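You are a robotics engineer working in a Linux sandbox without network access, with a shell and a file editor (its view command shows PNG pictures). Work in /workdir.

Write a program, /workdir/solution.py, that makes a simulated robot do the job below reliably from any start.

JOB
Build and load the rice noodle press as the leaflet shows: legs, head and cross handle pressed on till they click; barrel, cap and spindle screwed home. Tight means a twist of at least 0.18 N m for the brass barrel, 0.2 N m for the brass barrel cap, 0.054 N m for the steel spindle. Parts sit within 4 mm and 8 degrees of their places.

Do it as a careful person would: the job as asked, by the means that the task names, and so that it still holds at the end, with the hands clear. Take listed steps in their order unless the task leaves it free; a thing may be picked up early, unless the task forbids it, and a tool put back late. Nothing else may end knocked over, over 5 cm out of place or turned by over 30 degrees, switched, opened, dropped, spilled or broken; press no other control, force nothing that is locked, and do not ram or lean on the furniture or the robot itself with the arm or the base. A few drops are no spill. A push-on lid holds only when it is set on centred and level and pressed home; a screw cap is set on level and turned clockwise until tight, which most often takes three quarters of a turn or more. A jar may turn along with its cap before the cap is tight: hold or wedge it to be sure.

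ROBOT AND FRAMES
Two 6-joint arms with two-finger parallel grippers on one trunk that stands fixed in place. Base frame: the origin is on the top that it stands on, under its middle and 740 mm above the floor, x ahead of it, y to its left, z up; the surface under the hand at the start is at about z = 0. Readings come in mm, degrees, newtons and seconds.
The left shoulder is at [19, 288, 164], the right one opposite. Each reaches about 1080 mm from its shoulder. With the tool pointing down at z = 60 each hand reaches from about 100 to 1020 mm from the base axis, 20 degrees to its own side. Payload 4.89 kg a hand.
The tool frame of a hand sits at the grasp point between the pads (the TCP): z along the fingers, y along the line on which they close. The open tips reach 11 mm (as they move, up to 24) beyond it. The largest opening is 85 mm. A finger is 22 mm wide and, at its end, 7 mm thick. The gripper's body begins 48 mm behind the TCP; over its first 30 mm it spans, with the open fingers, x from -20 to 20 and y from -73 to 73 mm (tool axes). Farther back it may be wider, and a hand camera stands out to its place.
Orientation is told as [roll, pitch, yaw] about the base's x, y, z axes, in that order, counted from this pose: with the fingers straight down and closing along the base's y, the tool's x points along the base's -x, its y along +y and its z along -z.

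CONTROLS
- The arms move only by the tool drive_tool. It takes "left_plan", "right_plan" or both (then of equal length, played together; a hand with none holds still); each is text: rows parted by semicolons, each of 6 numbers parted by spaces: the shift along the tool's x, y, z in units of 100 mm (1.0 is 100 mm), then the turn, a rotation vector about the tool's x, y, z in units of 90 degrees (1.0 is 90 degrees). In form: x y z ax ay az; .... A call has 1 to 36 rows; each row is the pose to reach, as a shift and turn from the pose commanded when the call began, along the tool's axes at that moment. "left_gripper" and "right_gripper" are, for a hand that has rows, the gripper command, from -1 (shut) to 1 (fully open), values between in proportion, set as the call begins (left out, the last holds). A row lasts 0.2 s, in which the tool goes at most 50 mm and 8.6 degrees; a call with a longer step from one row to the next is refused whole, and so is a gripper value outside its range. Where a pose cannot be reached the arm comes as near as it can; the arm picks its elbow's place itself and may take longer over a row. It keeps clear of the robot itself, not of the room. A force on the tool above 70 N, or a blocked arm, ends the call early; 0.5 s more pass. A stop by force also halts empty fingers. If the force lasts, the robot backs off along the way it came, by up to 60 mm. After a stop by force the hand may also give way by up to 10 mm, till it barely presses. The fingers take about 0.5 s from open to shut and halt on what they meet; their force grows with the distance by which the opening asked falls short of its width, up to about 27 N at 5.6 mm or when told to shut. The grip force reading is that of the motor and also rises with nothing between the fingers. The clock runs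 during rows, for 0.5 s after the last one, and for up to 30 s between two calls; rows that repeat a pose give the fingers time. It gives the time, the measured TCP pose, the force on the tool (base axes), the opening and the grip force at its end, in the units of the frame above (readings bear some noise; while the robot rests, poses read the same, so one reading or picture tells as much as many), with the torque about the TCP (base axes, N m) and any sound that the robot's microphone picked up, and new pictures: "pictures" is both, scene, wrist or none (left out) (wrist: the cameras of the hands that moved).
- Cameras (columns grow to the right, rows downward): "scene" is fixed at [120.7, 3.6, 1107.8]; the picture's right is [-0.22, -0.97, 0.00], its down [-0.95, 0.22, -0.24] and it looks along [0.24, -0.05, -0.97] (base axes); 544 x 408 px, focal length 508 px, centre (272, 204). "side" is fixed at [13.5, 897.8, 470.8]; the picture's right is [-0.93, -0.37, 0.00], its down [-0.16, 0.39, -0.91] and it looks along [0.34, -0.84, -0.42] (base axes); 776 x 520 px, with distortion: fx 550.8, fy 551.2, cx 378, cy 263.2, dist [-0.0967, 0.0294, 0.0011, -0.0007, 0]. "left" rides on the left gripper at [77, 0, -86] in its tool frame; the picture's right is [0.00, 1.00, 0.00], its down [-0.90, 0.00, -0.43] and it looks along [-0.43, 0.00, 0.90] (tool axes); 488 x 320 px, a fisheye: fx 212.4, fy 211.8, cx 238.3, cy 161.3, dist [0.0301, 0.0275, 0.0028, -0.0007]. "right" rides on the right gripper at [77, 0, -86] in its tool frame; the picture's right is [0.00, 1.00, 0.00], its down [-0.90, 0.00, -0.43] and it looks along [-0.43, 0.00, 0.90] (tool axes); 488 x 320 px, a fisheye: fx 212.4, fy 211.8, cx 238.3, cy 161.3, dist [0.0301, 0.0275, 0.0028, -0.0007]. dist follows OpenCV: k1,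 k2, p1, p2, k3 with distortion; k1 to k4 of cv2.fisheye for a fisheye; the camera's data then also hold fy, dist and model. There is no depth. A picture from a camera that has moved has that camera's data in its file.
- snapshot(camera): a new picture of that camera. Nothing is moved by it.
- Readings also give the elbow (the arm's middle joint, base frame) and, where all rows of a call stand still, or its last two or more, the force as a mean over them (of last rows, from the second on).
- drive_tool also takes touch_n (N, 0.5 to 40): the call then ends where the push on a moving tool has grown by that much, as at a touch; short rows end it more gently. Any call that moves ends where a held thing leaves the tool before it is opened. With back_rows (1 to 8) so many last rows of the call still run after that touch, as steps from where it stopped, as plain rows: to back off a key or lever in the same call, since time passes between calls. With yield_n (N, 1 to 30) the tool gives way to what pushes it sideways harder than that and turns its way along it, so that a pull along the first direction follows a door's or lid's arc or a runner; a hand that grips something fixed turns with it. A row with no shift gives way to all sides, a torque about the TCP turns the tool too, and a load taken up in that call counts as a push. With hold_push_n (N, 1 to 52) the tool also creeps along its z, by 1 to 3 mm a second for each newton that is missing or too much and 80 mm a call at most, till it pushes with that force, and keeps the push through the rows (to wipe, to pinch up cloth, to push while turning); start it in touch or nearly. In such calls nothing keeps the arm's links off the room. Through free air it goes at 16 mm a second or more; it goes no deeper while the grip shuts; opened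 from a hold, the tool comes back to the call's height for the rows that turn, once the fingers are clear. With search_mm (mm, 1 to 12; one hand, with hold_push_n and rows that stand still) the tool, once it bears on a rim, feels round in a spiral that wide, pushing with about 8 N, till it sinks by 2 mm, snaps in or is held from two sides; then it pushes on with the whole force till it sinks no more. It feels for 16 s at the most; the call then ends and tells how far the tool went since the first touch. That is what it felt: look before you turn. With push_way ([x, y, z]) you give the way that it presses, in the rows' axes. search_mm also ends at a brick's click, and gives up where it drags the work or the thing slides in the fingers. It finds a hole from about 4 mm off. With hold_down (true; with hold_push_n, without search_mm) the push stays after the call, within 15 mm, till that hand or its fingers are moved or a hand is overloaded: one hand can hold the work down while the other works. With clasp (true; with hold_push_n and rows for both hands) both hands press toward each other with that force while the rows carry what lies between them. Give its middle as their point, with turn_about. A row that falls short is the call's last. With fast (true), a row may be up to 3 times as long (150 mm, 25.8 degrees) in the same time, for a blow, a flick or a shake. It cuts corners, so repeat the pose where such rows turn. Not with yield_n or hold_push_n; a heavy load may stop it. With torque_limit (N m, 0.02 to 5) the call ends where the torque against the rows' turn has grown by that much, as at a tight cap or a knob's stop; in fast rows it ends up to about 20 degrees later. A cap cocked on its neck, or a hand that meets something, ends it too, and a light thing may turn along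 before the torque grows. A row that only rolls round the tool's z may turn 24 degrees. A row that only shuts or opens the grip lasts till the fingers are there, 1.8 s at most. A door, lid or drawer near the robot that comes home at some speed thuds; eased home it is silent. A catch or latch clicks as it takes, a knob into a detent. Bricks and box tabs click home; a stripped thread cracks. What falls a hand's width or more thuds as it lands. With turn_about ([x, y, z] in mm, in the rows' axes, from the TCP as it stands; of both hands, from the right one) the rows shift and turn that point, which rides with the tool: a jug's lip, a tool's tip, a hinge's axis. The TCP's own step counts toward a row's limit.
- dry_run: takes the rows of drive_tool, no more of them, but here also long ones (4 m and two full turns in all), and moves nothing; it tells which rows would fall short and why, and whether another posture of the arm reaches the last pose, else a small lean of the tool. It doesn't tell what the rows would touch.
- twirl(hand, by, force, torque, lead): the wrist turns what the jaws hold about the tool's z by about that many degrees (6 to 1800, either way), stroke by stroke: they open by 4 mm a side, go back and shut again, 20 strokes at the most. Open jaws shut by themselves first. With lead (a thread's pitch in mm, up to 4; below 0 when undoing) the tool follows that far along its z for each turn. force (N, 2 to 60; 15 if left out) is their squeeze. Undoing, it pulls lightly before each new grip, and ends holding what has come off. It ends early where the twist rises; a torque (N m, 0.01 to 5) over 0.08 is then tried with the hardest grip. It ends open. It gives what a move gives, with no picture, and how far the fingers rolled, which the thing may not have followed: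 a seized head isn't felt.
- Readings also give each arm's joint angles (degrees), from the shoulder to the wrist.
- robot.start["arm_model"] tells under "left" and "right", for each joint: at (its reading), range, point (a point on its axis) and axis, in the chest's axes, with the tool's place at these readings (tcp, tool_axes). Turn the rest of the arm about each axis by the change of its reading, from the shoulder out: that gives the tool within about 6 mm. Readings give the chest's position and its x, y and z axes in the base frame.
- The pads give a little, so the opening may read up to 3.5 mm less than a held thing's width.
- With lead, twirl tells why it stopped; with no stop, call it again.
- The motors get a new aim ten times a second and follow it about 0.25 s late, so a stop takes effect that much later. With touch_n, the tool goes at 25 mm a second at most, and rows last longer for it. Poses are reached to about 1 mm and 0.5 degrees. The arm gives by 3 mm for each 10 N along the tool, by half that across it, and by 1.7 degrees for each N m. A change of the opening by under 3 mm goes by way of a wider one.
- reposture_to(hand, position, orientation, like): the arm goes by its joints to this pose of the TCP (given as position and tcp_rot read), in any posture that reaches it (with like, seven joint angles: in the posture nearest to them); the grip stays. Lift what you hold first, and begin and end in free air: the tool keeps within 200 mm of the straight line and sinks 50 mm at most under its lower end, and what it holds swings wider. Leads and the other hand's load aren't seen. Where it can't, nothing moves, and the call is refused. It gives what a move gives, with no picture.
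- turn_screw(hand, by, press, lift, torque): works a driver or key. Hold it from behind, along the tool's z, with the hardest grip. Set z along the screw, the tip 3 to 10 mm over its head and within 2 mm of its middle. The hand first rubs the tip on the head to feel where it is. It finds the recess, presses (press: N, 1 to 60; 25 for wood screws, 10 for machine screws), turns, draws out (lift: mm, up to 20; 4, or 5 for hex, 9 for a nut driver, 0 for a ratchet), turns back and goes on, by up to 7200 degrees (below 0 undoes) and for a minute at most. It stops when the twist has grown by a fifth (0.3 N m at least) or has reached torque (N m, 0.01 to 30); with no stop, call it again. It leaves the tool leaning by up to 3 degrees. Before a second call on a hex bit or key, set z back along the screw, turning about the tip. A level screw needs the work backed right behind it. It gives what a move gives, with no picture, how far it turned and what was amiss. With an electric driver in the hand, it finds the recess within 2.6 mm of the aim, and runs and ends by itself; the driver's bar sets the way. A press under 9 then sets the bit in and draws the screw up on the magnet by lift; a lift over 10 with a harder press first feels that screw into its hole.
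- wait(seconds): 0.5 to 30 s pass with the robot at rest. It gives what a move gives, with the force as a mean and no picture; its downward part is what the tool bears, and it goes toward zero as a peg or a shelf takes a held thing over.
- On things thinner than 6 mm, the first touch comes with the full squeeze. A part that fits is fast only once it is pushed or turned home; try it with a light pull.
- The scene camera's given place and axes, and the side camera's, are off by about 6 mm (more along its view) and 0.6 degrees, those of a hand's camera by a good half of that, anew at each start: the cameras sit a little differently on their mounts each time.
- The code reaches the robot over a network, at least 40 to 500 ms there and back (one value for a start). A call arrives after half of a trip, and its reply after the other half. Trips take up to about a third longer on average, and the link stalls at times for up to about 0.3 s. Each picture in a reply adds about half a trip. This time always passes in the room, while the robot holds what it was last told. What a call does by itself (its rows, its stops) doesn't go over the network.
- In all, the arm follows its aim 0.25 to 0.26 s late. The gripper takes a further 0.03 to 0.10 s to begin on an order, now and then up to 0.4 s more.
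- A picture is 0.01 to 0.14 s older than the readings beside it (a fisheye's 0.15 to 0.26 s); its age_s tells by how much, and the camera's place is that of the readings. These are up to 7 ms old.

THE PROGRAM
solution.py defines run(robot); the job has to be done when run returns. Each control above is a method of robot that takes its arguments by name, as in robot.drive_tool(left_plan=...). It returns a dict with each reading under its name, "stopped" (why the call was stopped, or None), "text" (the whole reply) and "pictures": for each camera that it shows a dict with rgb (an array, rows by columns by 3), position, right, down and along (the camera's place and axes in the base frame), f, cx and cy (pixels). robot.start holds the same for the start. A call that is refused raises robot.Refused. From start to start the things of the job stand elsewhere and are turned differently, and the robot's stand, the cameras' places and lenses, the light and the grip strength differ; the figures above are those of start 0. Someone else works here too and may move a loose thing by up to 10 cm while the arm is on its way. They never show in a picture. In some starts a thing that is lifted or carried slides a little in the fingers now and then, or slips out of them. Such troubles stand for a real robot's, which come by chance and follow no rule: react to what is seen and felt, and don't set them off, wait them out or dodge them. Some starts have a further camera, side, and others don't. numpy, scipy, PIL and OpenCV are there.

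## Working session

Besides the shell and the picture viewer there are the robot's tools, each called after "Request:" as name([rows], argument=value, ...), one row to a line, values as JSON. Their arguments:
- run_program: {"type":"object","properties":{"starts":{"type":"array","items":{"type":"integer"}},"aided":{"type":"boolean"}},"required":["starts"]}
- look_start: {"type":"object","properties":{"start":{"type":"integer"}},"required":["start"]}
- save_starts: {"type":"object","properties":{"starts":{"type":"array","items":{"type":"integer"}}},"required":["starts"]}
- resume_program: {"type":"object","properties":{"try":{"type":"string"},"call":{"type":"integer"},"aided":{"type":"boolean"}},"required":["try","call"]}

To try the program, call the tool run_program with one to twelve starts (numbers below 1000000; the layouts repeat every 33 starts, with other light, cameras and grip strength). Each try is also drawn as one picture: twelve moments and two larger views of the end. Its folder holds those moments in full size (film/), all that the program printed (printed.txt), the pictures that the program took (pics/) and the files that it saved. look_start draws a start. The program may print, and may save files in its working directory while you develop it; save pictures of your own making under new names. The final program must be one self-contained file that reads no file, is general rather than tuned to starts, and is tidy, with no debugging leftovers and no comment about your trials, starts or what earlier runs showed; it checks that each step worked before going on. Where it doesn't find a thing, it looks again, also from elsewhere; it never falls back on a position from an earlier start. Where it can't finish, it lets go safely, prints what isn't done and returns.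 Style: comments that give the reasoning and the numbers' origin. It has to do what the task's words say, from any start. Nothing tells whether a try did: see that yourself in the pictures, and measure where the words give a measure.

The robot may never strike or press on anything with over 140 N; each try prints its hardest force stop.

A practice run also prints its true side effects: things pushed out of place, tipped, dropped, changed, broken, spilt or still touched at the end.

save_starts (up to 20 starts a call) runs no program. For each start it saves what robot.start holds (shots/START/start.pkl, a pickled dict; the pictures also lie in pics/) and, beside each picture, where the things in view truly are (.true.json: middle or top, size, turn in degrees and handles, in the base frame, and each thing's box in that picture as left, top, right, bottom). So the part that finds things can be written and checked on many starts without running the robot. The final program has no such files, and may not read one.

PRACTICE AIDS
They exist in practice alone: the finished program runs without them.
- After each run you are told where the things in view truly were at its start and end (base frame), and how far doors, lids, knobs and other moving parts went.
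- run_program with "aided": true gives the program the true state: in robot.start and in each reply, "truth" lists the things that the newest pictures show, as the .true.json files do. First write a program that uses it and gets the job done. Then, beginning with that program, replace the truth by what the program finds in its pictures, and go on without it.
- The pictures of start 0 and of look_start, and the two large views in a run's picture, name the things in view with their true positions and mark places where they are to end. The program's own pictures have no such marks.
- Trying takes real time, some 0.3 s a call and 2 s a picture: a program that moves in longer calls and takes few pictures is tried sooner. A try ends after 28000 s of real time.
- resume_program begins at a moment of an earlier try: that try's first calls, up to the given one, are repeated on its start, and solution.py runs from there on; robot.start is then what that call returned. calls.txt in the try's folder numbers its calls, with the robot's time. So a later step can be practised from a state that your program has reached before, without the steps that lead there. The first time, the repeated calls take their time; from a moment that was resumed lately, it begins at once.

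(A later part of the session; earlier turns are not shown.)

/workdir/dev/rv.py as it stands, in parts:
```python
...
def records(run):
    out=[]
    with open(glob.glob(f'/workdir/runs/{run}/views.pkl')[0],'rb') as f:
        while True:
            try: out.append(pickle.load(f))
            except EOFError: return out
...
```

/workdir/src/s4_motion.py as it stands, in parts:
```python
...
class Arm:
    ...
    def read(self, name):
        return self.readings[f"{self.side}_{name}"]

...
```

```bash
cd /workdir && cat src/s3_vision.py; cat dev/main_dev.py dev/rv.py dev/snd.py
```

```text
# ---------------------------------------------------------------------------------- seeing

# Colour classes: mean and spread of log(R/G), log(B/G) and log(G), each less the table's value.
COLOURS = {
    "table": ((0.00, -0.01, -0.10), (0.035, 0.035, 0.35)),
    "board": ((0.37, -0.22, 0.00), (0.05, 0.05, 0.35)),
    "green": ((-0.16, -0.02, -0.55), (0.07, 0.05, 0.30)),
    "brass": ((0.42, -0.70, -0.20), (0.14, 0.22, 0.50)),
    "brown": ((0.49, -0.20, -0.55), (0.05, 0.07, 0.35)),
    "pale": ((0.19, 0.04, 0.10), (0.06, 0.07, 0.55)),
    "sheen": ((0.06, 0.01, 0.20), (0.035, 0.035, 0.25)),
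    "dark": ((0.15, 0.03, -1.60), (0.08, 0.08, 0.35)),
}
CLASSES = list(COLOURS)
PIXEL = 1 / 212.0  # the angle that a pixel of a hand camera spans
FAINT_EDGE = 0.06  # relative change per pixel; the wood's grain and the noise give half of it
EDGE_NOISE = 1.5  # pixels; well over one edge's scatter, as neighbouring lines err alike


class Camera:
    """What is learnt about a hand camera: the error of its mount and the table's colour in it."""

    def __init__(self):
        self.error = np.eye(4)
        self.play = np.diag([4, 4, 4, 0.4, 0.4, 0.4])
        self.table = None


class View:
    """One picture of a hand camera, with the robot's own shape as it stood."""

    def __init__(self, picture, camera, spheres):
        self.camera, self.picture = camera, picture
        self.given = shift(picture["position"])
        axes = np.array([picture[name] for name in ("right", "down", "along")], float).T
        self.given[:3, :3] = Rotation.from_matrix(axes).as_matrix()
        self.rgb = np.asarray(picture["rgb"], np.float32) + 6
        self.chances = None
        self.robot_depth = np.full(self.rgb.shape[:2], 9999, np.float32)
        depths = np.linalg.norm(spheres[:, :3] - self.eye, axis=1)
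        columns, rows, _ = self.project(spheres[:, :3])
        for k in np.argsort(-depths):
            size = 1.08 * np.arcsin(min(1, spheres[k, 3] / depths[k])) / PIXEL
            cv2.circle(self.robot_depth, (int(columns[k]), int(rows[k])), int(size + 1), depths[k], -1)

    @property
    def pose(self):
        return self.given @ self.camera.error

    @property
    def eye(self):
        return self.pose[:3, 3]

    def project(self, points):
        """Pixel columns and rows, and whether they lie within the lens's image circle."""
        x, y, z = np.moveaxis(apply(inverse(self.pose), points), -1, 0)
        lens, aside = self.picture, np.hypot(x, y) + 1e-9
        angle = np.arctan2(aside, z)
        bent = angle * np.polyval([*lens["dist"][::-1], 1], angle ** 2) / aside
        column, row = lens["cx"] + lens["f"] * bent * x, lens["cy"] + lens["fy"] * bent * y
        height, width = self.rgb.shape[:2]
        inside = (angle < 1.09) & (abs(2 * column - width) < width - 6) \
            & (abs(2 * row - height) < height - 6)
        return column.astype(np.float32), row.astype(np.float32), inside

    def sample(self, image, points):
        column, row, inside = self.project(points)
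        shape = (-1, column.shape[-1])
        values = cv2.remap(image, column.reshape(shape), row.reshape(shape), cv2.INTER_LINEAR,
                           borderMode=cv2.BORDER_REPLICATE)
        return values.reshape(column.shape + image.shape[2:]), inside

    def sees(self, points, things=()):
        """Which points lie in the picture, hidden neither by the robot nor by one of the things."""
        column, row, free = self.project(points)
        rays = points - self.eye
        length = np.linalg.norm(rays, axis=-1)
        free[free] = self.robot_depth[row[free].astype(int), column[free].astype(int)] > length[free]
        for thing in things:
            if free.any():
                free[free] = thing.first_hit(self.eye, rays[free]) > 1 - 1.5 / length[free]
        return free

    def log_colours(self):
        red, green, blue = np.log(cv2.GaussianBlur(self.rgb, (0, 0), 0.7)).transpose(2, 0, 1)
        return np.dstack([red - green, blue - green, green])

    def bench_colours(self):
        x, y = np.meshgrid(np.arange(100, 700, 8.0), np.arange(-520, 460, 8.0))
        points = np.dstack([x, y, 0 * x])
        return self.sample(self.log_colours(), points)[0][self.sees(points)]

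    def classes(self):
        """For each pixel, the chance of each colour class, out of 255."""
        if self.chances is None:
            bench, table = self.bench_colours(), self.camera.table.copy()
            same = bench[np.abs(bench - table)[:, :2].max(1) < 0.04]
            if len(same) > 100:
                table[2] = np.median(same[:, 2])
            colours = (self.log_colours() - table).astype(np.float32)
            odds = [(1 + (((colours - mean) / spread) ** 2).sum(-1) / 8) ** -5.5 / np.prod(spread)
                    for mean, spread in np.array(list(COLOURS.values()), np.float32)]
            self.chances = (255 * np.array(odds) / (np.sum(odds, 0) + 1)).round().astype(np.uint8)
            # Where wood and green blur into each other, a thin pale seam arises.
            pale = self.chances[CLASSES.index("pale")]
            pale[:] = cv2.morphologyEx(pale, cv2.MORPH_OPEN, np.ones((3, 3)))
        return self.chances


def learn_table_colour(views):
    """The table is the largest even patch among the greener half of what lies on the bench."""
    colours = np.vstack([view.bench_colours() for view in views])
    greener = colours[colours[:, 0] < np.percentile(colours[:, 0], 50)][::7]
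    alike = np.abs(greener[:, None, :2] - greener[::20, :2]).max(-1) < 0.025
    views[0].camera.table = np.median(greener[alike[:, alike.sum(0).argmax()]], 0)


class Scan:
    """How likely an edge is, on short lines across a thing's outline, out to reach pixels."""

    def __init__(self, thing, view, others, reach):
        scale = np.linalg.norm(thing.centre - view.eye) * PIXEL
        points, out, tangents, border, colours = thing.outline(
            view.eye, max(2.5 * scale, thing.radius / 25))
        keep = view.sees(points, others)
        self.points, self.out, self.border = points[keep], out[keep], border[keep]
        self.thing, self.view, self.count, self.share = thing, view, keep.sum(), keep.mean()
        if not self.count:
            return
        self.scale = np.linalg.norm(self.points - view.eye, axis=1) * PIXEL
        self.offsets = np.arange(-reach, reach + 0.1, 0.5)
        across = self.scale[:, None] * self.out
        line = self.points[:, None] + across[:, None] * self.offsets[:, None]
        aside = (self.scale[:, None] * tangents[keep])[:, None]
        rgb, inside = view.sample(view.rgb, np.array([line - aside, line, line + aside]))
        rgb = rgb.mean(0)
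        change = ndimage.gaussian_filter1d(rgb, 1.0, 1, 1) / ndimage.gaussian_filter1d(rgb, 8, 1)
        light = change.mean(-1)
        # A change of hue counts threefold, as a shadow's edge has none.
        edge = 2 * np.sqrt(light ** 2 + 9 * ((change - light[..., None]) ** 2).sum(-1)) + 1e-6
        crest = (edge / ndimage.maximum_filter1d(edge, 5, 1)) ** 12
        column, row, _ = view.project(line)
        own = ndimage.map_coordinates(view.classes(), np.broadcast_arrays(
            colours[keep][:, None], row, column), float, order=1, mode="nearest") / 255
        self.contrast = ndimage.correlate1d(own, np.r_[[0.25] * 4, 0, 0, 0, [-0.25] * 4], 1)
        tint = np.where(self.border[:, None], 0.4 + 0.6 * np.clip(self.contrast, 0, 1), 0.6)
        self.odds = inside.all(0) * crest * tint * edge ** 2 / (edge ** 2 + FAINT_EDGE ** 2)

    def slopes(self, pivot):
        """How many pixels each line's edge moves for a mm of shift or a degree of turn."""
        turning = np.radians(np.cross(self.points - pivot, self.out))
        return np.hstack([self.out, turning]) / self.scale[:, None]

    def evidence(self, blur):
        """The log odds that the edge lies at each offset rather than anywhere on its line."""
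        odds = ndimage.gaussian_filter1d(self.odds, 2 * blur, 1) + 0.03
        return np.log(odds / odds.mean(1, keepdims=True)) \
            + 0.5 * self.border[:, None] * self.contrast


def scans_of(thing, views, others, reach):
    near = [other for other in others if other is not thing
            and np.linalg.norm(other.centre - thing.centre) < other.radius + thing.radius + 80]
    scans = [Scan(thing, view, near, reach) for view in views]
    return [scan for scan in scans if scan.count > 5]


def moved(pose, pivot, step):
    return shift(pivot + step[:3]) @ turn(step[3:]) @ shift(-pivot) @ pose


def rate(thing, views, others=()):
    """Sets the thing's score: the mean evidence along its outline, and its weight: their sum."""
    values = [scan.evidence(0.6)[:, len(scan.offsets) // 2] for scan in scans_of(thing, views, others, 7)]
    values = np.concatenate(values + [np.zeros(10)])
    thing.score, thing.weight = values.mean(), values.sum()
    return thing.score


def slide(thing, views, others, steps, reach=12):
    """Moves the thing by the one of the steps (shift, turn) that the pictures bear out best."""
    total = np.zeros(len(steps))
    for scan in scans_of(thing, views, others, reach):
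        evidence = np.pad(scan.evidence(1.0), ((0, 0), (1, 1)))
        places = np.rint(2 * (scan.slopes(thing.centre) @ steps.T + reach) + 1).astype(int)
        total += np.take_along_axis(evidence, np.clip(places, 0, evidence.shape[1] - 1), 1).sum(0)
    thing.pose = moved(thing.pose, thing.centre, steps[total.argmax()])
    return total.max()


def grid(x=0, y=0, z=0, yaw=0, step=2.0):
    """Steps for slide, out to so many mm and degrees."""
    spans = [np.arange(-(span // step), span // step + 1) * step for span in (x, y, z, 0, 0, yaw)]
    return np.array(list(itertools.product(*spans)))


def adjust(things, views, others=(), cameras=(), blurs=(2.0, 1.0, 0.6)):
    """Least squares on the edges for the things' poses and the cameras' mounts. Each line's edge
    is the mean of its odds under a bell that narrows from round to round. A thing's play, the
    spreads of its six freedoms as columns, says how far it may stray from where it began."""
    bodies = [*things, *cameras]
    begun = [body.error if body in cameras else body.pose for body in bodies]
    for blur in blurs:
        scans = [scan for thing in things
                 for scan in scans_of(thing, views, [*things, *others], 2 + 2.5 * blur)]
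        if not scans:
            return
        slopes = np.zeros((sum(scan.count for scan in scans), len(bodies), 6))
        for scan, end in zip(scans, np.cumsum([scan.count for scan in scans])):
            rows, view = slice(end - scan.count, end), scan.view
            slopes[rows, bodies.index(scan.thing)] = scan.slopes(scan.thing.centre)
            if view.camera in cameras:
                slopes[rows, bodies.index(view.camera)] = \
                    -scan.slopes(view.eye) @ np.kron(np.eye(2), view.pose[:3, :3])
        slopes = slopes.reshape(len(slopes), -1)
        odds, offsets = np.vstack([scan.odds for scan in scans]), scans[0].offsets
        strayed, spread = [], np.zeros((6 * len(bodies),) * 2)
        for k, (body, first) in enumerate(zip(bodies, begun)):
            if body in cameras:
                strayed += [*body.error[:3, 3], *turn_of(body.error)]
            else:
                change = body.pose @ inverse(first)
                strayed += [*body.centre - apply(inverse(change), body.centre), *turn_of(change)]
            spread[6 * k:6 * k + 6, 6 * k:6 * k + 6] = body.play @ body.play.T + 1e-6 * np.eye(6)
        stiffness, step = np.linalg.inv(spread), np.zeros(6 * len(bodies))
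        for width in np.geomspace(blur, 0.6 * blur + 0.15, 8):
            near = odds * np.exp(-0.5 * ((offsets - (slopes @ step)[:, None]) / width) ** 2)
            found = near.sum(1) + 1e-9
            weighted = slopes.T * (found / (found + 0.3)) / EDGE_NOISE ** 2
            step = np.linalg.solve(weighted @ slopes + stiffness,
                                   weighted @ (near @ offsets / found) - stiffness @ strayed)
        for body, part in zip(bodies, step.reshape(-1, 6)):
            if body in cameras:
                body.error = body.error @ shift(part[:3]) @ turn(part[3:])
            else:
                body.pose = moved(body.pose, body.centre, part)


# ---------------------------------------------------------------------------------- finding

class Votes:
    """For each point of a grid, how well the views agree on each colour class there."""

    def __init__(self, views, low, high, step):
        self.step = step
        x, y, self.heights = map(np.arange, low, high, (step, step, 1.5 * step))
        self.points = np.stack(np.meshgrid(self.heights, x, y, indexing="ij"), -1)[..., (1, 2, 0)]
        total = np.full((*self.points.shape[:3], len(CLASSES)), 0.5 * np.log(0.25), np.float32)
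        count = np.full_like(total[..., :1], 0.5)
        for view in views:
            logs = np.log(0.15 + view.classes() / np.float32(255)).transpose(1, 2, 0).copy()
            for level, points in enumerate(self.points):
                seen = view.sees(points)[..., None]
                total[level] += view.sample(logs, points)[0] * seen
                count[level] += seen
        # The geometric mean carves away what only one line of sight supports.
        self.votes = dict(zip(CLASSES, np.moveaxis(np.exp(total / count) - 0.15, -1, 0).copy()))

    def strike(self, thing):
        """Takes out the votes that a thing already found accounts for."""
        near = np.linalg.norm((self.points - thing.centre)[..., :2], axis=-1) < thing.radius + 10
        lowered = np.minimum(self.points[near], (np.inf, np.inf, thing.centre[2]))
        near[near] = np.minimum(thing.distance(self.points[near]), thing.distance(lowered)) < 5
        for solid in thing.solids:
            self.votes[solid.colour][near] = 0

    def match(self, thing):
        """For each place on the bench: the votes inside the thing less those round it."""
        span = self.step * np.arange(-(thing.radius // self.step) - 4, thing.radius // self.step + 5)
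        points = np.stack(np.meshgrid(self.heights, span, span, indexing="ij"), -1)[..., (1, 2, 0)]
        points[..., :2] += thing.centre[:2]
        colour, total = thing.solids[-1 if thing.kind == "handle" else 0].colour, 0
        distance = thing.distance(points, 3.7 * self.step)
        inside = distance < 0.6 * self.step
        around = (distance > 1.7 * self.step) & (distance < 3.7 * self.step)
        around &= inside.any((1, 2), keepdims=True)
        pattern = inside / (inside.sum() + 1e-9) - around / (around.sum() + 1e-9)
        for level in np.flatnonzero(pattern.any((1, 2))):
            total = total + cv2.filter2D(self.votes[colour][level], -1, pattern[level],
                                         borderType=cv2.BORDER_CONSTANT)
        return total

    def seeds(self, kind, poses, allowed):
        """Things of that kind in one of the poses, shifted over the bench; best matches first."""
        things = [Thing(kind, pose) for pose in poses]
        matches = np.array([self.match(thing) for thing in things]) * allowed
        for _ in range(10):
            k, i, j = np.unravel_index(matches.argmax(), matches.shape)
            if matches[k, i, j] < 0.04:
                return
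            place = self.points[0, i, j]
            yield Thing(kind, shift((place - things[k].centre) * (X + Y)) @ poses[k])
            alike = [angle_between(pose[:3, 2], poses[k][:3, 2]) < 40 for pose in poses]
            near = np.linalg.norm(self.points[0] - place, axis=-1) < 0.8 * things[k].radius
            matches *= 1 - np.outer(alike, near).reshape(matches.shape)


# How far a part leans with one side on a board's edge: 12 mm over most of its foot's width.
LEANS = {"dish": 15, "head": 7, "disc": 18, "barrel": 16, "dough": 25, "piston": 28, "cap": 16}
POST_LEVELS = {"disc": 20, "handle": 19, "leg": 14}
ROLLERS = ("barrel", "dough", "piston", "leg", "spindle")
# A true fit scores 0.5 to 1.4, one on some other thing 0.3 at the most.
FAIR_SCORE, POOR_SCORE = 0.4, 0.3


def levels_of(kind):
    return (0,) if kind in FIXTURES else {0, 12, POST_LEVELS.get(kind, 0)}


def lowest(thing):
    return thing.surface(4.0)[:, 2].min()


def resting_poses(kind, fallen=False):
    """The ways a thing can rest on the bench; one that has fallen may lie any way up."""
    if kind in FIXTURES:
        return [turn(yaw * Z) for yaw in ((0,) if kind == "base" else range(-24, 25, 4))]
    yaws = {"head": range(0, 120, 8), "handle": range(0, 180, 12)}.get(kind, (0,))
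    turns = [turn(yaw * Z) for yaw in yaws]
    if fallen and kind in ("dish", "head", "cap", "handle", "spindle"):
        turns += [upright @ turn(180 * X) for upright in turns]
    if kind in ROLLERS or kind == "handle" and fallen:
        # The spindle lies on its knob and its tip, 9 degrees off the level.
        turns += [turn(yaw * Z) @ turn((81 if kind == "spindle" else 90) * X)
                  for yaw in range(0, 360 if kind in ("spindle", "handle") else 180, 15)]
    return [shift(0, 0, level - lowest(Thing(kind, pose))) @ pose for pose in turns
            for level in (levels_of(kind) if tilt_of(pose) < 1 else (0, 12))]


def nearest_views(thing, views, count):
    probes = thing.centre + 0.4 * thing.radius * np.array([X, -X, Y, -Y, 0 * Z])
    views = [view for view in views if view.sees(probes).sum() >= 3]
    return sorted(views, key=lambda view: np.linalg.norm(view.eye - thing.centre))[:count]


def refine(thing, views, others, blurs=(2.0, 1.0, 0.6)):
    """Fits a thing on the bench. One that may stand flat there is fitted so, which is finer."""
    thing.play = FLAT if thing.kind in FIXTURES else LOOSE
    adjust([thing], views, others, blurs=blurs)
    rate(thing, views, others)
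    if thing.kind in FIXTURES or tilt_of(thing.pose) > 25:
        return
    for level in sorted(levels_of(thing.kind), key=lambda level: abs(level - thing.pose[2, 3]))[:2]:
        flat = Thing(thing.kind, shift(*thing.centre[:2], level) @ turn(yaw_of(thing.pose) * Z))
        adjust([flat], views, others, blurs=blurs[-2:])
        boards = [other for other in others if "board" in other.kind]
        sunk = level == 0 and any(b.distance(flat.surface(4.0)).min() < -2.5 for b in boards)
        borne = level == 0 or any(b.distance(flat.pose[None, :3, 3])[0] < 6 for b in boards)
        if borne and not sunk and rate(flat, views, others) > 0.8 * thing.score:
            thing.pose, thing.play, thing.score, thing.weight = flat.pose, FLAT, flat.score, flat.weight
            return


def variants(seed):
    """What the colours don't tell apart: the base's turn, a part's lean or which end is which."""
    steps = [0 * Z]
    if seed.kind == "base":
        steps = [yaw * Z for yaw in range(0, 120, 8)]
    elif seed.kind in LEANS and abs(seed.pose[2, 2]) > 0.9:
        steps += [LEANS[seed.kind] * heading(angle) for angle in range(0, 360, 45)]
    elif seed.kind in ROLLERS and abs(seed.pose[2, 2]) < 0.5:
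        steps += [yaw * Z for yaw in (-12, 12) + (180,) * (seed.kind == "spindle")]
    return [Thing(seed.kind, moved(seed.pose, seed.centre, np.r_[0, 0, 0, step])) for step in steps]


def plausible(thing, others):
    """Whether a thing rests on the bench, is in nothing else and is no picture on the leaflet."""
    points = thing.surface(4.0)
    for other in others:
        apart = np.linalg.norm(other.centre - thing.centre) / min(other.radius, thing.radius, 40)
        if (other.distance(points) < -4).mean() > 0.1 or apart < 0.7 and other.kind not in FIXTURES \
                or other.kind == "leaflet" and other.distance(thing.centre[None])[0] < 7:
            return False
    return -4 < points[:, 2].min() < 26


def fit_from(seed, views, others):
    """The best fit near a seed."""
    near, fixture = nearest_views(seed, views, 4), seed.kind in FIXTURES
    steps = grid(10, 10, 0, 4) if fixture else grid(6, 6, 6, 4 * (seed.kind in ("head", "handle")))
    tries = sorted(variants(seed), key=lambda thing: -slide(thing, near[:2], others, steps))[:2]
    for thing in tries:
        refine(thing, near, others, (4.0,) * fixture + (2.0, 1.0, 0.6))
        thing.views = list(views)
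    return max(tries, key=lambda thing: thing.weight)


def find(kind, votes, views, others, allowed=True, fallen=False, least=FAIR_SCORE):
    """The thing of that kind that the views bear out best, or None. After a fair fit, only
    other postures at the same place are still tried."""
    best = None
    for seed in votes.seeds(kind, resting_poses(kind, fallen), allowed):
        fair = best is not None and best.score > least + 0.1
        if fair and (kind in FIXTURES or np.linalg.norm(seed.centre - best.centre) > 15):
            continue
        thing = fit_from(seed, views, others)
        if thing.score > least and plausible(thing, others) and (not best or thing.weight > best.weight):
            best = thing
    return best


def table_edges(views):
    """The y of the table's right and left edges: where its colour ends along most of its depth."""
    votes = Votes(views, (130, -860, 0), (450, 860, 1), 5)
    green = np.percentile(votes.votes["table"][0], 75, axis=0) > 0.3
    y = votes.points[0, 0, :, 1][ndimage.binary_opening(green, np.ones(4))]
    return y.min(initial=-520.0), y.max(initial=480.0)


# ---- dev wrapper: logging only
import time as _time, pickle as _pickle, traceback as _tb
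np.set_printoptions(precision=1,suppress=True,linewidth=170,legacy='1.25')
_SKIP=('clock','left_','right_','chest','left joints','right joints','taken','stops so far')
_NAME={'noodle press base':'base','noodle dish':'dish','pierced brass disc':'disc','rice dough roll':'dough','wooden piston':'piston','steel leg':'leg','three-armed press head':'head','brass barrel':'barrel','brass barrel cap':'cap','steel spindle':'spindle','cross handle':'handle','noodle press leaflet':'leaflet','press barrel board':'right board','press frame board':'left board'}
_G={'truth':[],'views':[],'n':0,'clock':0}
def _log(*a):
    with open('log.txt','a') as f: f.write(' '.join(str(x) for x in a)+'\n')
def _note(*a):
    t=f'[{_G["n"]}|{_G["clock"]:.0f}] '+' '.join(str(x) for x in a); _log('*',t)
    with open('notes.txt','a') as f: f.write(t+'\n')
class _Logged:
    def __init__(s,robot): s.r=robot; s.start=robot.start; s.Refused=robot.Refused
    def __getattr__(s,name):
        def f(**a):
            _G['n']+=1
            short={k:(f'{v.count(";")+1}r[{" ".join("%.3g"%float(x) for x in v.split(";")[-1].split())}]' if k.endswith('_plan') else v) for k,v in a.items()}
            t0=_time.time()
            try: r=getattr(s.r,name)(**a)
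            except Exception as e: _note('REFUSED',name,short,e); raise
            _G['clock']=r.get('clock') or _G['clock']
            if name=='snapshot': _G['truth']=r.get('truth') or []
            extra=[l[:150] for l in r.get('text','').split('\n') if not l.startswith(_SKIP)]
            x=[x for x in SIDES if x+'_plan' in a]
            _log(f'#{_G["n"]} t={r.get("clock")} r{_time.time()-t0:.1f}',name[:5],' '.join(f'{k}={v}' for k,v in short.items()),*[f'| {r[x+"_position"]} {r[x+"_tcp_rot"]} F{r[x+"_contact_force"]} T{r[x+"_torque"][2]} w{r[x+"_grip_width"]}' for x in x],extra or '')
            bad=[l for l in extra if any(w in l for w in('leant','blocked','out of reach','left the tool','thud','crack','above'))]
            if bad: _note('!!',bad)
            return r
        return f
def _err(th):
    c=[t for t in _G['truth'] if _NAME.get(t['name'])==th.kind]
    if not c: return ''
    def cen(t): return np.array(t['centre'])-(18*heading(t['yaw']+90) if th.kind=='head' else 0)
    t=min(c,key=lambda t:np.linalg.norm(cen(t)-th.centre)); return f'err{th.centre-cen(t)} tilt {tilt_of(th.pose):.0f}/{t["tilt"]}'
def _wrap(cls,name,after=None,before=None):
    old=getattr(cls,name)
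    def new(s,*a,**k):
        b=before(s,*a,**k) if before else None
        r=old(s,*a,**k)
        if after: after(s,r,b,*a,**k)
        return r
    setattr(cls,name,new)
def _look(s,v,b):
    v.n=_G['n']; rec=dict(n=_G['n'],side=s.side,pic=dict(v.picture),tool=s.pose,opening=s.opening,depth=v.robot_depth.astype(np.float16),error=s.camera.error,table=s.camera.table,truth=_G['truth'],things={n:(t.kind,t.pose) for n,t in s.room.things.items()},load=s.load,hold=s.hold)
    with open('views.pkl','ab') as f: _pickle.dump(rec,f)
_wrap(Arm,'look',_look)
_wrap(Bench,'survey',lambda s,r,b:_note('survey',s.room.right_edge,s.room.left_edge,'doubted',s.doubted,[np.r_[a.camera.error[:3,3],turn_of(a.camera.error)] for a in s.arms],'; '.join(f'{n} {t.centre.round()} {t.score:.2f}'+(f' t{tilt_of(t.pose):.0f}' if t.play is LOOSE else '') for n,t in s.things.items())))
_wrap(Bench,'search',lambda s,r,b,n:_note('found',n,s.things[n].centre,'%.2f'%s.things[n].score,'tilt %.0f'%tilt_of(s.things[n].pose),_err(s.things[n])),lambda s,n:_note('SEARCH',n))
_wrap(Bench,'inspect',lambda s,r,b,n:_note('inspect',n,'%.2f'%s.things[n].score,'tilt %.0f'%tilt_of(s.things[n].pose),_err(s.things[n])))
_wrap(Bench,'as_seen',lambda s,r,b,n,v:r is not None and (_note if r.score<.35 else _log)('  as_seen',n,'%.2f'%r.score,'moved %.1f'%gap(r.pose,s.things[n].pose),_err(s.things[n])))
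_wrap(Bench,'confirm',lambda s,r,b,n,v:_note('confirm',n,'%.2f'%s.things[n].score,'moved %.1f'%gap(b,s.things[n].pose),_err(s.things[n])),lambda s,n,v:s.things[n].pose)
_wrap(Job,'plan',lambda s,r,b,n,sh:_note('PLAN',n,r[0].arm.side,tuple(r[0].grasp),'%.0f'%r[0].cost,'' if r[1] else 'STAGE'))
_wrap(Job,'grip',lambda s,r,b,a,t,w:r or _note('GRIP FAILED',a.opening,(inverse(t)@a.pose)[:3,3]))
_wrap(Bench,'fit_load',lambda s,r,b,a,v:_note('load','%.2f/%.2f'%(r[0].score,r[1].score),'SLID' if r[1].pose is s.things[a.load].pose else '','d',(a.hold-b)[:3,3],turn_of(a.hold@inverse(b)),_err(s.things[a.load])),lambda s,a,v:a.hold)
_wrap(Job,'lower',lambda s,r,b,a,se:_note('lower',r,f'calls {_G["n"]-b} xyz',(a.pose-se)[:3,3],'clicked',s.readings['clicked']),lambda *a:_G['n'])
_wrap(Job,'check_seated',lambda s,r,b,n,f=True:_note('seated' if r else 'NOT SEATED',n,_err(s.things[n]),'calls',_G['n']-b,'clicked',s.readings['clicked']),lambda *a:_G['n'])
_wrap(Job,'press',lambda s,r,b,p,o,f:_note('press',p.round(),f,b,'->',s.readings['clicked']),lambda s,*a:s.readings['clicked'])
_wrap(Job,'free_hands',None,lambda s,sl:_note('SLIP' if sl else 'TROUBLE',[(a.load,a.pose[:3,3]) for a in s.arms if a.load]))
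_wrap(Job,'screw_home',lambda s,r,b,a,n:_note('screwed' if r else 'NOT TIGHT',n,'twists',_G.pop('tw',[]),'clicked',s.readings['clicked']))
_wrap(Arm,'twist',lambda s,r,b,w:_G.setdefault('tw',[]).append(round(float(r),2)))
_wrap(Job,'set_aside',None,lambda s,a,p=None:_note('ASIDE',a.load))
_oldinit=Trouble.__init__
Trouble.__init__=lambda s,t:(_oldinit(s,t),_note('RAISE',t))[0]
_run=run
def run(robot):
    t0=_time.time()
    try: _run(_Logged(robot))
    except Exception: _note('CRASH',_tb.format_exc()[-1500:]); print('CRASH')
    import resource,os; _note('END real %.0f cpu %.0f rss %d'%(_time.time()-t0,_time.process_time(),resource.getrusage(0).ru_maxrss/1024),os.uname()[1])
# load the looks of a run (views.pkl) for offline replays
import sys,glob,pickle,time,os
exec(open('/workdir/dev/ds.py').read().replace("s[123]*","s[123456]*"))
def records(run):
    out=[]
    with open(glob.glob(f'/workdir/runs/{run}/views.pkl')[0],'rb') as f:
        while True:
            try: out.append(pickle.load(f))
            except EOFError: return out
def view_of(r,cam=None):
    if cam is None: cam=Camera(); cam.error=r['error']; cam.table=r['table']
    v=View(r['pic'],cam,np.zeros((1,4))+[0,0,5000,1]); v.robot_depth=r['depth'].astype(np.float32); v.n=r['n']; v.rec=r; return v
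def things_of(r): return {n:Thing(k,p) for n,(k,p) in r['things'].items()}
class FakeRobot:
    def __init__(s,st): s.start=st
def bench_for(run,count=None):
    from truth import start
    R=records(run); b=Job(FakeRobot(start(0))); cams={a.side:a.camera for a in b.arms}
    R0=[r for r in R if not r['things']]
    views=[view_of(r,cams[r['side']]) for r in R0]; b.sweep=lambda *a:views
    b.truth=[t for r in R0 for t in r['truth'] if t['name'] in NAME]
    return b,views,R
def err(th,truth):
    c=[t for t in truth if NAME.get(t['name'])==th.kind]
    if not c: return np.full(3,np.nan)
    cen=lambda t:np.array(t['centre'])-(18*heading(t['yaw']+90) if th.kind=='head' else 0)
    return min((th.centre-cen(t) for t in c),key=np.linalg.norm)
sys.path.insert(0,'/workdir')
import sys,re
# compact sound trace: call number, kind, sounds (s/p), running count
for run in sys.argv[1:]:
    c=0; out=[]
    for l in open(f'/workdir/runs/{run}/log.txt'):
        if l.startswith('*') and ' PLAN ' in l: out.append('\n '+l.split('PLAN ')[1].split(' (')[0].rsplit(' ',1)[0]+':')
        if l.startswith('*') and ' press ' in l: out.append('|')
        m=re.search(r"heard: ([^'\"]*)",l)
        if m and l[0]=='#':
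            w=[x.strip() for x in m.group(1).split(',')]; c+=w.count('snap')-w.count('pop')
            k='T' if 'touch_n' in l else 'H' if 'hold_push' in l else 'G' if 'gripper' in l else 'S' if 'snaps' in l[:40] else 'W' if 'wait' in l[:40] else 'm'
            out.append(k+':'+''.join(x[0] if x in('snap','pop') else f'<{x}>' for x in w)+str(c))
    print(run,' '.join(out))
```

```bash
cd /workdir && python3 dev/snd.py 029_start1 029_start14 029_start30 029_start3; grep -h "heard" runs/029_start1/log.txt | sed 's/.*heard/heard/' | sort | uniq -c | sort -rn | head -30
```

```text
029_start1 
 leg 1: T:s1 
 leg 2: T:s2 
 leg 3: T:s3 
 dish: 
 head: T:s4 
 disc: 
 barrel: T:pp2 H:s3 G:p2 m:pp0 G:s1 G:ss3 m:ppp0 G:sss3 m:ppp0 G:s1 G:s2 m:ss4 G:p3 m:ppp0 T:sss3 | | T:s4 | 
 dough: 
 piston: 
 cap: T:ppp1 H:s2 G:pssp2 m:ps2 G:pp0 G:sss3 m:ppp0 G:ss2 G:s3 m:ppp0 G:ss2 G:ps2 m:pps1 G:ss3 G:p2 m:pp0 G:s1 G:ss3 m:ppp0 T:ssss4 | 
 spindle: T:ppp1 G:s2 G:s3 m:pp1 G:s2 m:s3 m:ppp0 G:sss3 m:pp1 G:ss3 m:pp1 G:s2 m:p1 G:s2 G:s3 m:pp1 G:ss3 m:ppp0 W:ss2 T:s3 | T:p2 m:s3 | | | T:ppp0 m:ss2 | T:sp2 m:s3 | | | T:p2 m:ps2 | T:sp2 m:s3 | | | 
 handle: T:sppp1 G:s2 T:ss4 | | | | | | | | | | | | T:ppp1 m:sss4 | T:pp2 m:ss4 | | T:p3 | T:s4 | T:p3 m:s4 | | | | T:pp2 m:ss4 | | T:p3 m:s4 | T:p3 | T:s4 | | |
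029_start14 
 leg 1: T:s1 
 leg 2: T:s2 
 leg 3: T:s3 
 dish: 
 head: T:ps3 | | T:s4 | 
 disc: 
 barrel: G:p3 m:ppp0 T:ssss4 | 
 dough: 
 piston: 
 cap: H:pppp0 G:s1 G:ss3 m:pp1 G:s2 G:s3 m:p2 G:s3 G:p2 m:p1 G:s2 G:s3 m:pp1 G:s2 G:p1 m:p0 T:sss3 | | T:s4 | 
 spindle: T:ppp1 G:s2 m:sp2 G:s3 m:p2 W:pp0 G:sss3 T:pp1 m:ss3 | T:p2 | T:s3 | | T:p2 m:s3 | | | | T:p2 m:s3 | | | T:p2 m:s3 | 
 handle: T:sp3 T:s4 | | | | | T:p3 m:s4 | | T:p3 m:s4 | | | T:pp2 m:ss4 | T:p3 m:s4 | T:p3 m:s4 | | | | | | | | | | | | T:pp2 m:sps3 | T:sp3 m:s4 | | |
029_start30 
 leg 1: T:s1 
 leg 2: T:s2 
 leg 3: T:s3 
 dish: 
 head: T:s4 
 disc: 
 barrel: G:ppp1 m:p0 G:ss2 G:s3 m:ppp0 G:ss2 G:s3 m:pp1 G:s2 G:s3 m:s4 m:pppp0 T:sss3 | | T:s4 | 
 dough: 
 piston: 
 cap: H:ppp1 G:s2 G:sp2 m:s3 G:ppp0 m:s1 G:s2 G:s3 m:p2 G:ps2 G:pp0 G:s1 G:ss3 m:ppp0 G:s1 G:ss3 m:ppp0 T:ssss4 | 
 spindle: T:ppp1 H:s2 m:pp0 G:s1 G:p0 m:ss2 m:pp0 G:ss2 m:pp0 G:s1 G:p0 m:p-1 G:ss1 G:s2 m:p1 G:s2 G:p1 m:p0 G:s1 G:pp-1 m:ss1 G:s2 m:ppp-1 W:s0 G:p-1 T:ss1 | T:s2 | | | | | | T:p1 | T:s2 | T:p1 m:s2 | T:pp0 m:s1 | T:s2 | 
 handle: T:sppp0 G:sss3 T:pp1 | T:ss3 | | | | T:p2 m:s3 | | | | T:p2 m:s3 | T:p2 | T:s3 | T:pp1 | T:ss3 | | T:p2 | T:s3 | T:p2 m:ps2 | T:s3 | T:p2 m:s3 | | | T:p2 m:s3 | | T:p2 | T:sp2 m:sp2 | T:sp2 m:s3 | |
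029_start3 
 leg 1: T:s1 
 leg 2: T:s2 
 leg 3: T:s3 
 dish: 
 head: T:s4 
 disc: 
 barrel: m:pppp0 G:ssss4 m:pppp0 T:ssss4 | 
 dough: 
 piston: 
 cap: H:pppp0 G:s1 G:ss3 m:pp1 G:ss3 G:pp1 G:ss3 G:sp3 m:s4 m:ppp1 G:sss4 G:p3 m:spp2 G:s3 G:sps4 m:ppp1 T:ssss5 | 
 spindle: T:pp3 H:p2 G:s3 G:s4 m:pp2 G:ss4 m:p3 G:s4 G:p3 m:p2 G:ss4 m:pp2 G:s3 m:psp2 G:ss4 m:ppp1 G:s2 G:ss4 m:pp2 G:s3 m:sp3 G:s4 m:ppp1 T:ss3 | T:s4 m:p3 | | T:s4 | 
 handle: T:s5
     22 heard: snap']
     12 heard: snap, snap']
      8 heard: pop, pop, pop']
      7 heard: pop, pop']
      4 heard: snap, snap, snap']
      4 heard: pop']
      3 heard: pop, snap']
      2 heard: snap', "stopped in row 4 (right hand): the force on the tool changed by as much as was asked; the commanded pose now lies on the row's line, as far along as t"]
      2 heard: pop, pop', "stopped in row 6 (right hand): the force on the tool changed by as much as was asked; the commanded pose now lies on the row's line, as far along as t"]
      2 heard: pop', "stopped in row 7 (right hand): the force on the tool changed by as much as was asked; the commanded pose now lies on the row's line, as far along as t"]
      2 heard: pop', "stopped in row 4 (right hand): the force on the tool changed by as much as was asked; the commanded pose now lies on the row's line, as far along as t"]
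      1 heard: snap, snap, snap, snap', "stopped in row 4 (right hand): the force on the tool changed by as much as was asked; the commanded pose now lies on the row's line, as far along as t"]
      1 heard: snap, snap, snap', "stopped in row 4 (right hand): the force on the tool changed by as much as was asked; the commanded pose now lies on the row's line, as far along as t"]
      1 heard: snap, snap', "stopped in row 5 (right hand): the force on the tool changed by as much as was asked; the commanded pose now lies on the row's line, as far along as t"]
      1 heard: snap, pop, pop, pop', "stopped in row 10 (right hand): the force on the tool changed by as much as was asked; the commanded pose now lies on the row's line, as far along as "]
      1 heard: snap, pop', "stopped in row 6 (right hand): the force on the tool changed by as much as was asked; the commanded pose now lies on the row's line, as far along as t"]
      1 heard: snap, pop', "stopped in row 5 (right hand): the force on the tool changed by as much as was asked; the commanded pose now lies on the row's line, as far along as t"]
      1 heard: snap', "stopped in row 9 (left hand): the force on the tool changed by as much as was asked; the commanded pose now lies on the row's line, as far along as th"]
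      1 heard: snap', "stopped in row 6 (right hand): the force on the tool changed by as much as was asked; the commanded pose now lies on the row's line, as far along as t"]
      1 heard: snap', "stopped in row 5 (right hand): the force on the tool changed by as much as was asked; the commanded pose now lies on the row's line, as far along as t"]
      1 heard: snap', "stopped in row 11 (left hand): the force on the tool changed by as much as was asked; the commanded pose now lies on the row's line, as far along as t"]
      1 heard: pop, snap, snap, pop']
      1 heard: pop, pop, snap']
      1 heard: pop, pop, pop', "stopped in row 7 (left hand): the force on the tool changed by as much as was asked; the commanded pose now lies on the row's line, as far along as th"]
      1 heard: pop, pop, pop', "stopped in row 6 (right hand): the force on the tool changed by as much as was asked; the commanded pose now lies on the row's line, as far along as t"]
      1 heard: pop, pop, pop', "stopped in row 5 (right hand): the force on the tool changed by as much as was asked; the commanded pose now lies on the row's line, as far along as t"]
      1 heard: pop, pop, pop', "stopped in row 4 (right hand): the force on the tool changed by as much as was asked; the commanded pose now lies on the row's line, as far along as t"]
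      1 heard: pop, pop', "stopped in row 7 (right hand): the force on the tool changed by as much as was asked; the commanded pose now lies on the row's line, as far along as t"]
      1 heard: pop', "stopped in row 8 (right hand): the force on the tool changed by as much as was asked; the commanded pose now lies on the row's line, as far along as t"]
      1 heard: pop', "stopped in row 8 (left hand): the force on the tool changed by as much as was asked; the commanded pose now lies on the row's line, as far along as th"]
```

```bash
cd /workdir && python3 dev/snd.py 028_start27 029_start0 029_start11 029_start20 029_start8 | cut -c1-420; ls runs/029_start14; tail -c 1500 runs/029_start14/calls.txt; python3 - <<'E'
exec(open('dev/rv.py').read())
R=records('029_start14')
for t in R[-1]['truth']: print(t)
E
```

```text
028_start27 
 leg 1: T:s1 
 leg 2: T:s2 
 leg 3: T:s3 
 dish: 
 dish: 
 head: T:ps3 | T:s4 | 
 disc: 
 barrel: T:p3 H:pp1 G:ps1 H:p0 G:s1 G:ss3 H:ppp0 G:ss2 G:ss4 
 dough: 
 piston: H:pp2 | T:s3 | T:s4 | 
 cap: H:pppp0 G:ss2 G:s3 G:pp1 H:p0 G:ss2 H:s3 G:p2 H:pps1 G:sps2 G:s3 H:ppp0 T:s1 m:s2 | T:s3 | T:p2 | T:s3 | T:ppp0 m:ss2 | T:s3 | | | | | | T:p2 | m:s3 | | | | 
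 spindle: T:p2 H:psp1 G:ss3 H:pp1 G:ss3 H:ppp0 G:s1 G:ss3 H:pp1 G:ss3 H:pp1 G:sp1 G:ss3 H:ppp0 G:sss3 H:pp1 m:p0 T:sss3 | T:s4 | 
 handle: T:s5 | | | |
029_start0 
 leg 1: T:s1 
 leg 2: T:s2 
 leg 3: T:s3 
 dish: 
 head: T:ps3 | T:s4 | 
 disc: 
 barrel: H:ppp1 m:ps1 H:p0 G:s1 G:ss3 m:pp1 G:s2 G:ss4 m:ppp1 G:ss3 m:p2 G:s3 G:s4 m:pps3 G:pss4 m:s5 
 dough: 
 piston: 
 cap: H:ppp2 G:ss4 m:p3 G:s4 G:p3 m:s4 G:pp2 m:s3 G:s4 G:pp2 m:p1 G:s2 G:ss4 m:ppp1 G:ss3 G:s4 m:ppp1 T:sss4 | 
 spindle: T:pp2 H:p1 G:s2 G:s3 m:pp1 G:p0 G:sss3 m:p2 m:pp0 G:sss3 G:pp1 m:p0 G:ss2 G:s3 m:pp1 G:s2 m:p1 G:ss3 m:pp1 G:ss3 m:ppp0 T:sss3 | | T:s4 | 
 handle: H:ppspp1 G:sss4
029_start11 
 leg 1: T:s1 T:s2 m:p1 
 leg 2: T:s2 
 leg 3: T:s3 
 dish: 
 head: T:ss5 
 disc: 
 barrel: G:pp3 m:p2 G:s3 m:pp1 G:sss4 m:pp2 G:ss4 G:pp2 m:ps2 G:ss4 
 dough: 
 dough: | 
 piston: 
 piston: 
 cap: T:ppp1 H:s2 G:s3 G:s4 m:pp2 G:s3 G:s4 m:ppp1 G:ss3 G:ps3 m:pp1 G:s2 G:ss4 m:ppp1 G:ss3 G:s4 m:ppp1 G:s2 m:p1 | T:sp1 | T:s2 | | 
 spindle: T:p1 H:p0 G:ss2 G:pp0 m:p-1 G:s0 G:p-1 m:s0 G:s1 G:p0 G:s1 m:s2 G:ppp-1 G:s0 G:p-1 G:ss1 G:s2 m:ppp-1 G:sss2 G:pp0 m:p-1 W:ss1 G:pp-1 T:sss2 m:p1 | T:s2 | | | | | | | | T:p1 m:s2 | T:p1 m:s2 | T:p1 m:s2 | 
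 handle: T:sp2 G:ps2 T:sp2 m:s3 | T:p2 m:s3 | T:p2 m:s3 | T:p2 m:s3 | | | T:p2 m:s3 | | | | T:p2 m:s3 | T:p2 m:s3 | T:pp1 m:s2 | m:s3 | T:pp1 m:ss3 | T:p2 m:s3 | | | | | | | T:p2 m:s3 | | T:pp1 m:ss3 | | | |
029_start20 
 leg 1: T:s1 
 leg 2: T:s2 
 leg 3: T:s3 
 dish: 
 head: T:s4 
 disc: 
 barrel: m:pppp0 T:ss2 | | T:s3 | T:s4 | 
 dough: | 
 piston: 
 cap: G:ppp1 m:ps1 G:sp1 G:ss3 m:p2 G:s3 G:ppp0 T:ssss4 | 
 spindle: T:pppp0 H:ss2 G:p1 m:p0 G:s1 G:s2 m:s3 m:pp1 G:s2 G:s3 m:pp1 G:s2 m:s3 m:p2 G:s3 m:pp1 W:s2 W:s3 m:ppps1 | T:spss3 | T:p2 | T:sp2 m:s3 | T:p2 | T:s3 | | T:p2 m:s3 | | | | | 
 handle: T:spp2 G:pp0 T:ss2 | | | | | | | T:p1 | T:s2 | | T:p1 m:s2 | T:p1 m:s2 | T:ppp-1 m:ss1 | m:s2 | | T:p1 m:s2 | | | | | T:ppp-1 m:sss2 | | | T:p1 m:s2 | | | | |
029_start8 
 leg 1: T:s1 
 leg 2: T:s2 
 leg 3: T:s3 
 dish: 
 head: T:s4 
 disc: 
 barrel: G:pppp0 m:ss2 G:s3 m:p2 G:s3 m:s4 m:pppp0 T:sss3 | T:s4 | 
 dough: 
 piston: 
 cap: 
 cap: 
 cap: 
 cap: 
 cap: 
 cap: H:p3 
 cap: 
 cap:
calls.txt
film
film.png
log.txt
notes.txt
pics
printed.txt
solution.py
views.pkl
 drive_tool
529 1014.3 s drive_tool
530 1016.3 s drive_tool
531 1018.3 s drive_tool
532 1020.5 s drive_tool
533 1025.7 s drive_tool
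534 1027.6 s drive_tool
535 1029.8 s drive_tool
536 1032.0 s drive_tool
537 1035.5 s drive_tool
538 1037.5 s drive_tool
539 1039.9 s drive_tool
540 1042.0 s drive_tool
541 1045.1 s drive_tool
542 1047.1 s drive_tool
543 1048.7 s drive_tool
544 1050.9 s drive_tool
545 1053.7 s drive_tool
546 1055.6 s drive_tool
547 1057.2 s drive_tool
548 1059.4 s drive_tool
549 1064.1 s drive_tool
550 1066.1 s drive_tool
551 1067.9 s drive_tool
552 1070.3 s drive_tool
553 1073.9 s drive_tool
554 1075.9 s drive_tool
555 1077.6 s drive_tool
556 1079.8 s drive_tool
557 1082.9 s drive_tool
558 1084.9 s drive_tool
559 1086.8 s drive_tool
560 1088.9 s drive_tool
561 1091.7 s drive_tool
562 1093.7 s drive_tool
563 1095.5 s drive_tool
564 1097.7 s drive_tool
565 1102.2 s drive_tool
566 1104.2 s drive_tool
567 1106.2 s drive_tool
568 1108.3 s drive_tool
569 1112.1 s drive_tool
570 1114.1 s drive_tool
571 1116.1 s drive_tool
572 1118.2 s drive_tool
573 1121.5 s drive_tool
574 1123.5 s drive_tool
575 1125.5 s drive_tool
576 1127.7 s drive_tool
577 1130.5 s drive_tool
578 1132.5 s drive_tool
579 1134.6 s drive_tool
580 1136.8 s drive_tool
581 1142.0 s drive_tool
582 1144.0 s drive_tool
583 1146.1 s drive_tool
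584 1148.3 s drive_tool
585 1152.4 s drive_tool
586 1154.4 s drive_tool
587 1156.8 s drive_tool
588 1159.0 s drive_tool
589 1165.0 s drive_tool
590 1166.6 s drive_tool
{'name': 'noodle press base', 'centre': [282.0, 21.0, 11.0], 'size': [188.0, 188.0, 21.0], 'yaw': -90.0, 'tilt': 0, 'foot_top_z': [0.0, 21.0]}
{'name': 'noodle dish', 'centre': [281.0, 21.0, 19.0], 'size': [92.0, 90.0, 18.0], 'yaw': 92.0, 'tilt': 0, 'foot_top_z': [10.0, 28.0]}
{'name': 'pierced brass disc', 'centre': [282.0, 20.0, 83.0], 'size': [50.0, 50.0, 6.0], 'yaw': -91.0, 'tilt': 0, 'foot_top_z': [80.0, 86.0]}
{'name': 'rice dough roll', 'centre': [281.0, 21.0, 103.0], 'size': [37.0, 36.0, 34.0], 'yaw': -74.0, 'tilt': 0, 'foot_top_z': [86.0, 120.0]}
{'name': 'wooden piston', 'centre': [282.0, 22.0, 133.0], 'size': [41.0, 41.0, 26.0], 'yaw': 35.0, 'tilt': 0, 'foot_top_z': [120.0, 146.0]}
{'name': 'steel leg', 'centre': [354.0, 21.0, 47.0], 'size': [17.0, 17.0, 72.0], 'yaw': -121.0, 'tilt': 0, 'foot_top_z': [11.0, 83.0]}
{'name': 'steel leg', 'centre': [246.0, -41.0, 47.0], 'size': [17.0, 17.0, 72.0], 'yaw': -130.0, 'tilt': 0, 'foot_top_z': [11.0, 83.0]}
{'name': 'steel leg', 'centre': [246.0, 83.0, 47.0], 'size': [17.0, 17.0, 72.0], 'yaw': -103.0, 'tilt': 0, 'foot_top_z': [11.0, 83.0]}
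{'name': 'three-armed press head', 'centre': [273.0, 36.0, 85.0], 'size': [149.0, 132.0, 23.0], 'yaw': 29.0, 'tilt': 0, 'foot_top_z': [73.0, 96.0]}
{'name': 'brass barrel', 'centre': [282.0, 21.0, 120.0], 'size': [51.0, 51.0, 68.0], 'yaw': 80.0, 'tilt': 0, 'foot_top_z': [86.0, 154.0]}
{'name': 'brass barrel cap', 'centre': [282.0, 21.0, 156.0], 'size': [60.0, 60.0, 22.0], 'yaw': 98.0, 'tilt': 0, 'foot_top_z': [145.0, 167.0]}
{'name': 'steel spindle', 'centre': [282.0, 21.0, 178.0], 'size': [23.0, 23.0, 64.0], 'yaw': -140.0, 'tilt': 0, 'foot_top_z': [147.0, 210.0]}
{'name': 'cross handle', 'centre': [282.0, 20.0, 209.0], 'size': [110.0, 22.0, 16.0], 'yaw': -90.0, 'tilt': 0, 'foot_top_z': [201.0, 217.0]}
{'name': 'press barrel board', 'centre': [328.0, -240.0, 17.0], 'size': [260.0, 260.0, 34.0], 'yaw': -90.0, 'tilt': 0, 'foot_top_z': [0.0, 34.0]}
{'name': 'noodle press leaflet', 'centre': [622.0, -40.0, 133.0], 'size': [420.0, 193.0, 265.0], 'yaw': -86.0, 'tilt': 0, 'foot_top_z': [0.0, 265.0]}
{'name': 'press frame board', 'centre': [328.0, 310.0, 12.0], 'size': [300.0, 260.0, 24.0], 'yaw': -90.0, 'tilt': 0, 'foot_top_z': [0.0, 24.0]}
```

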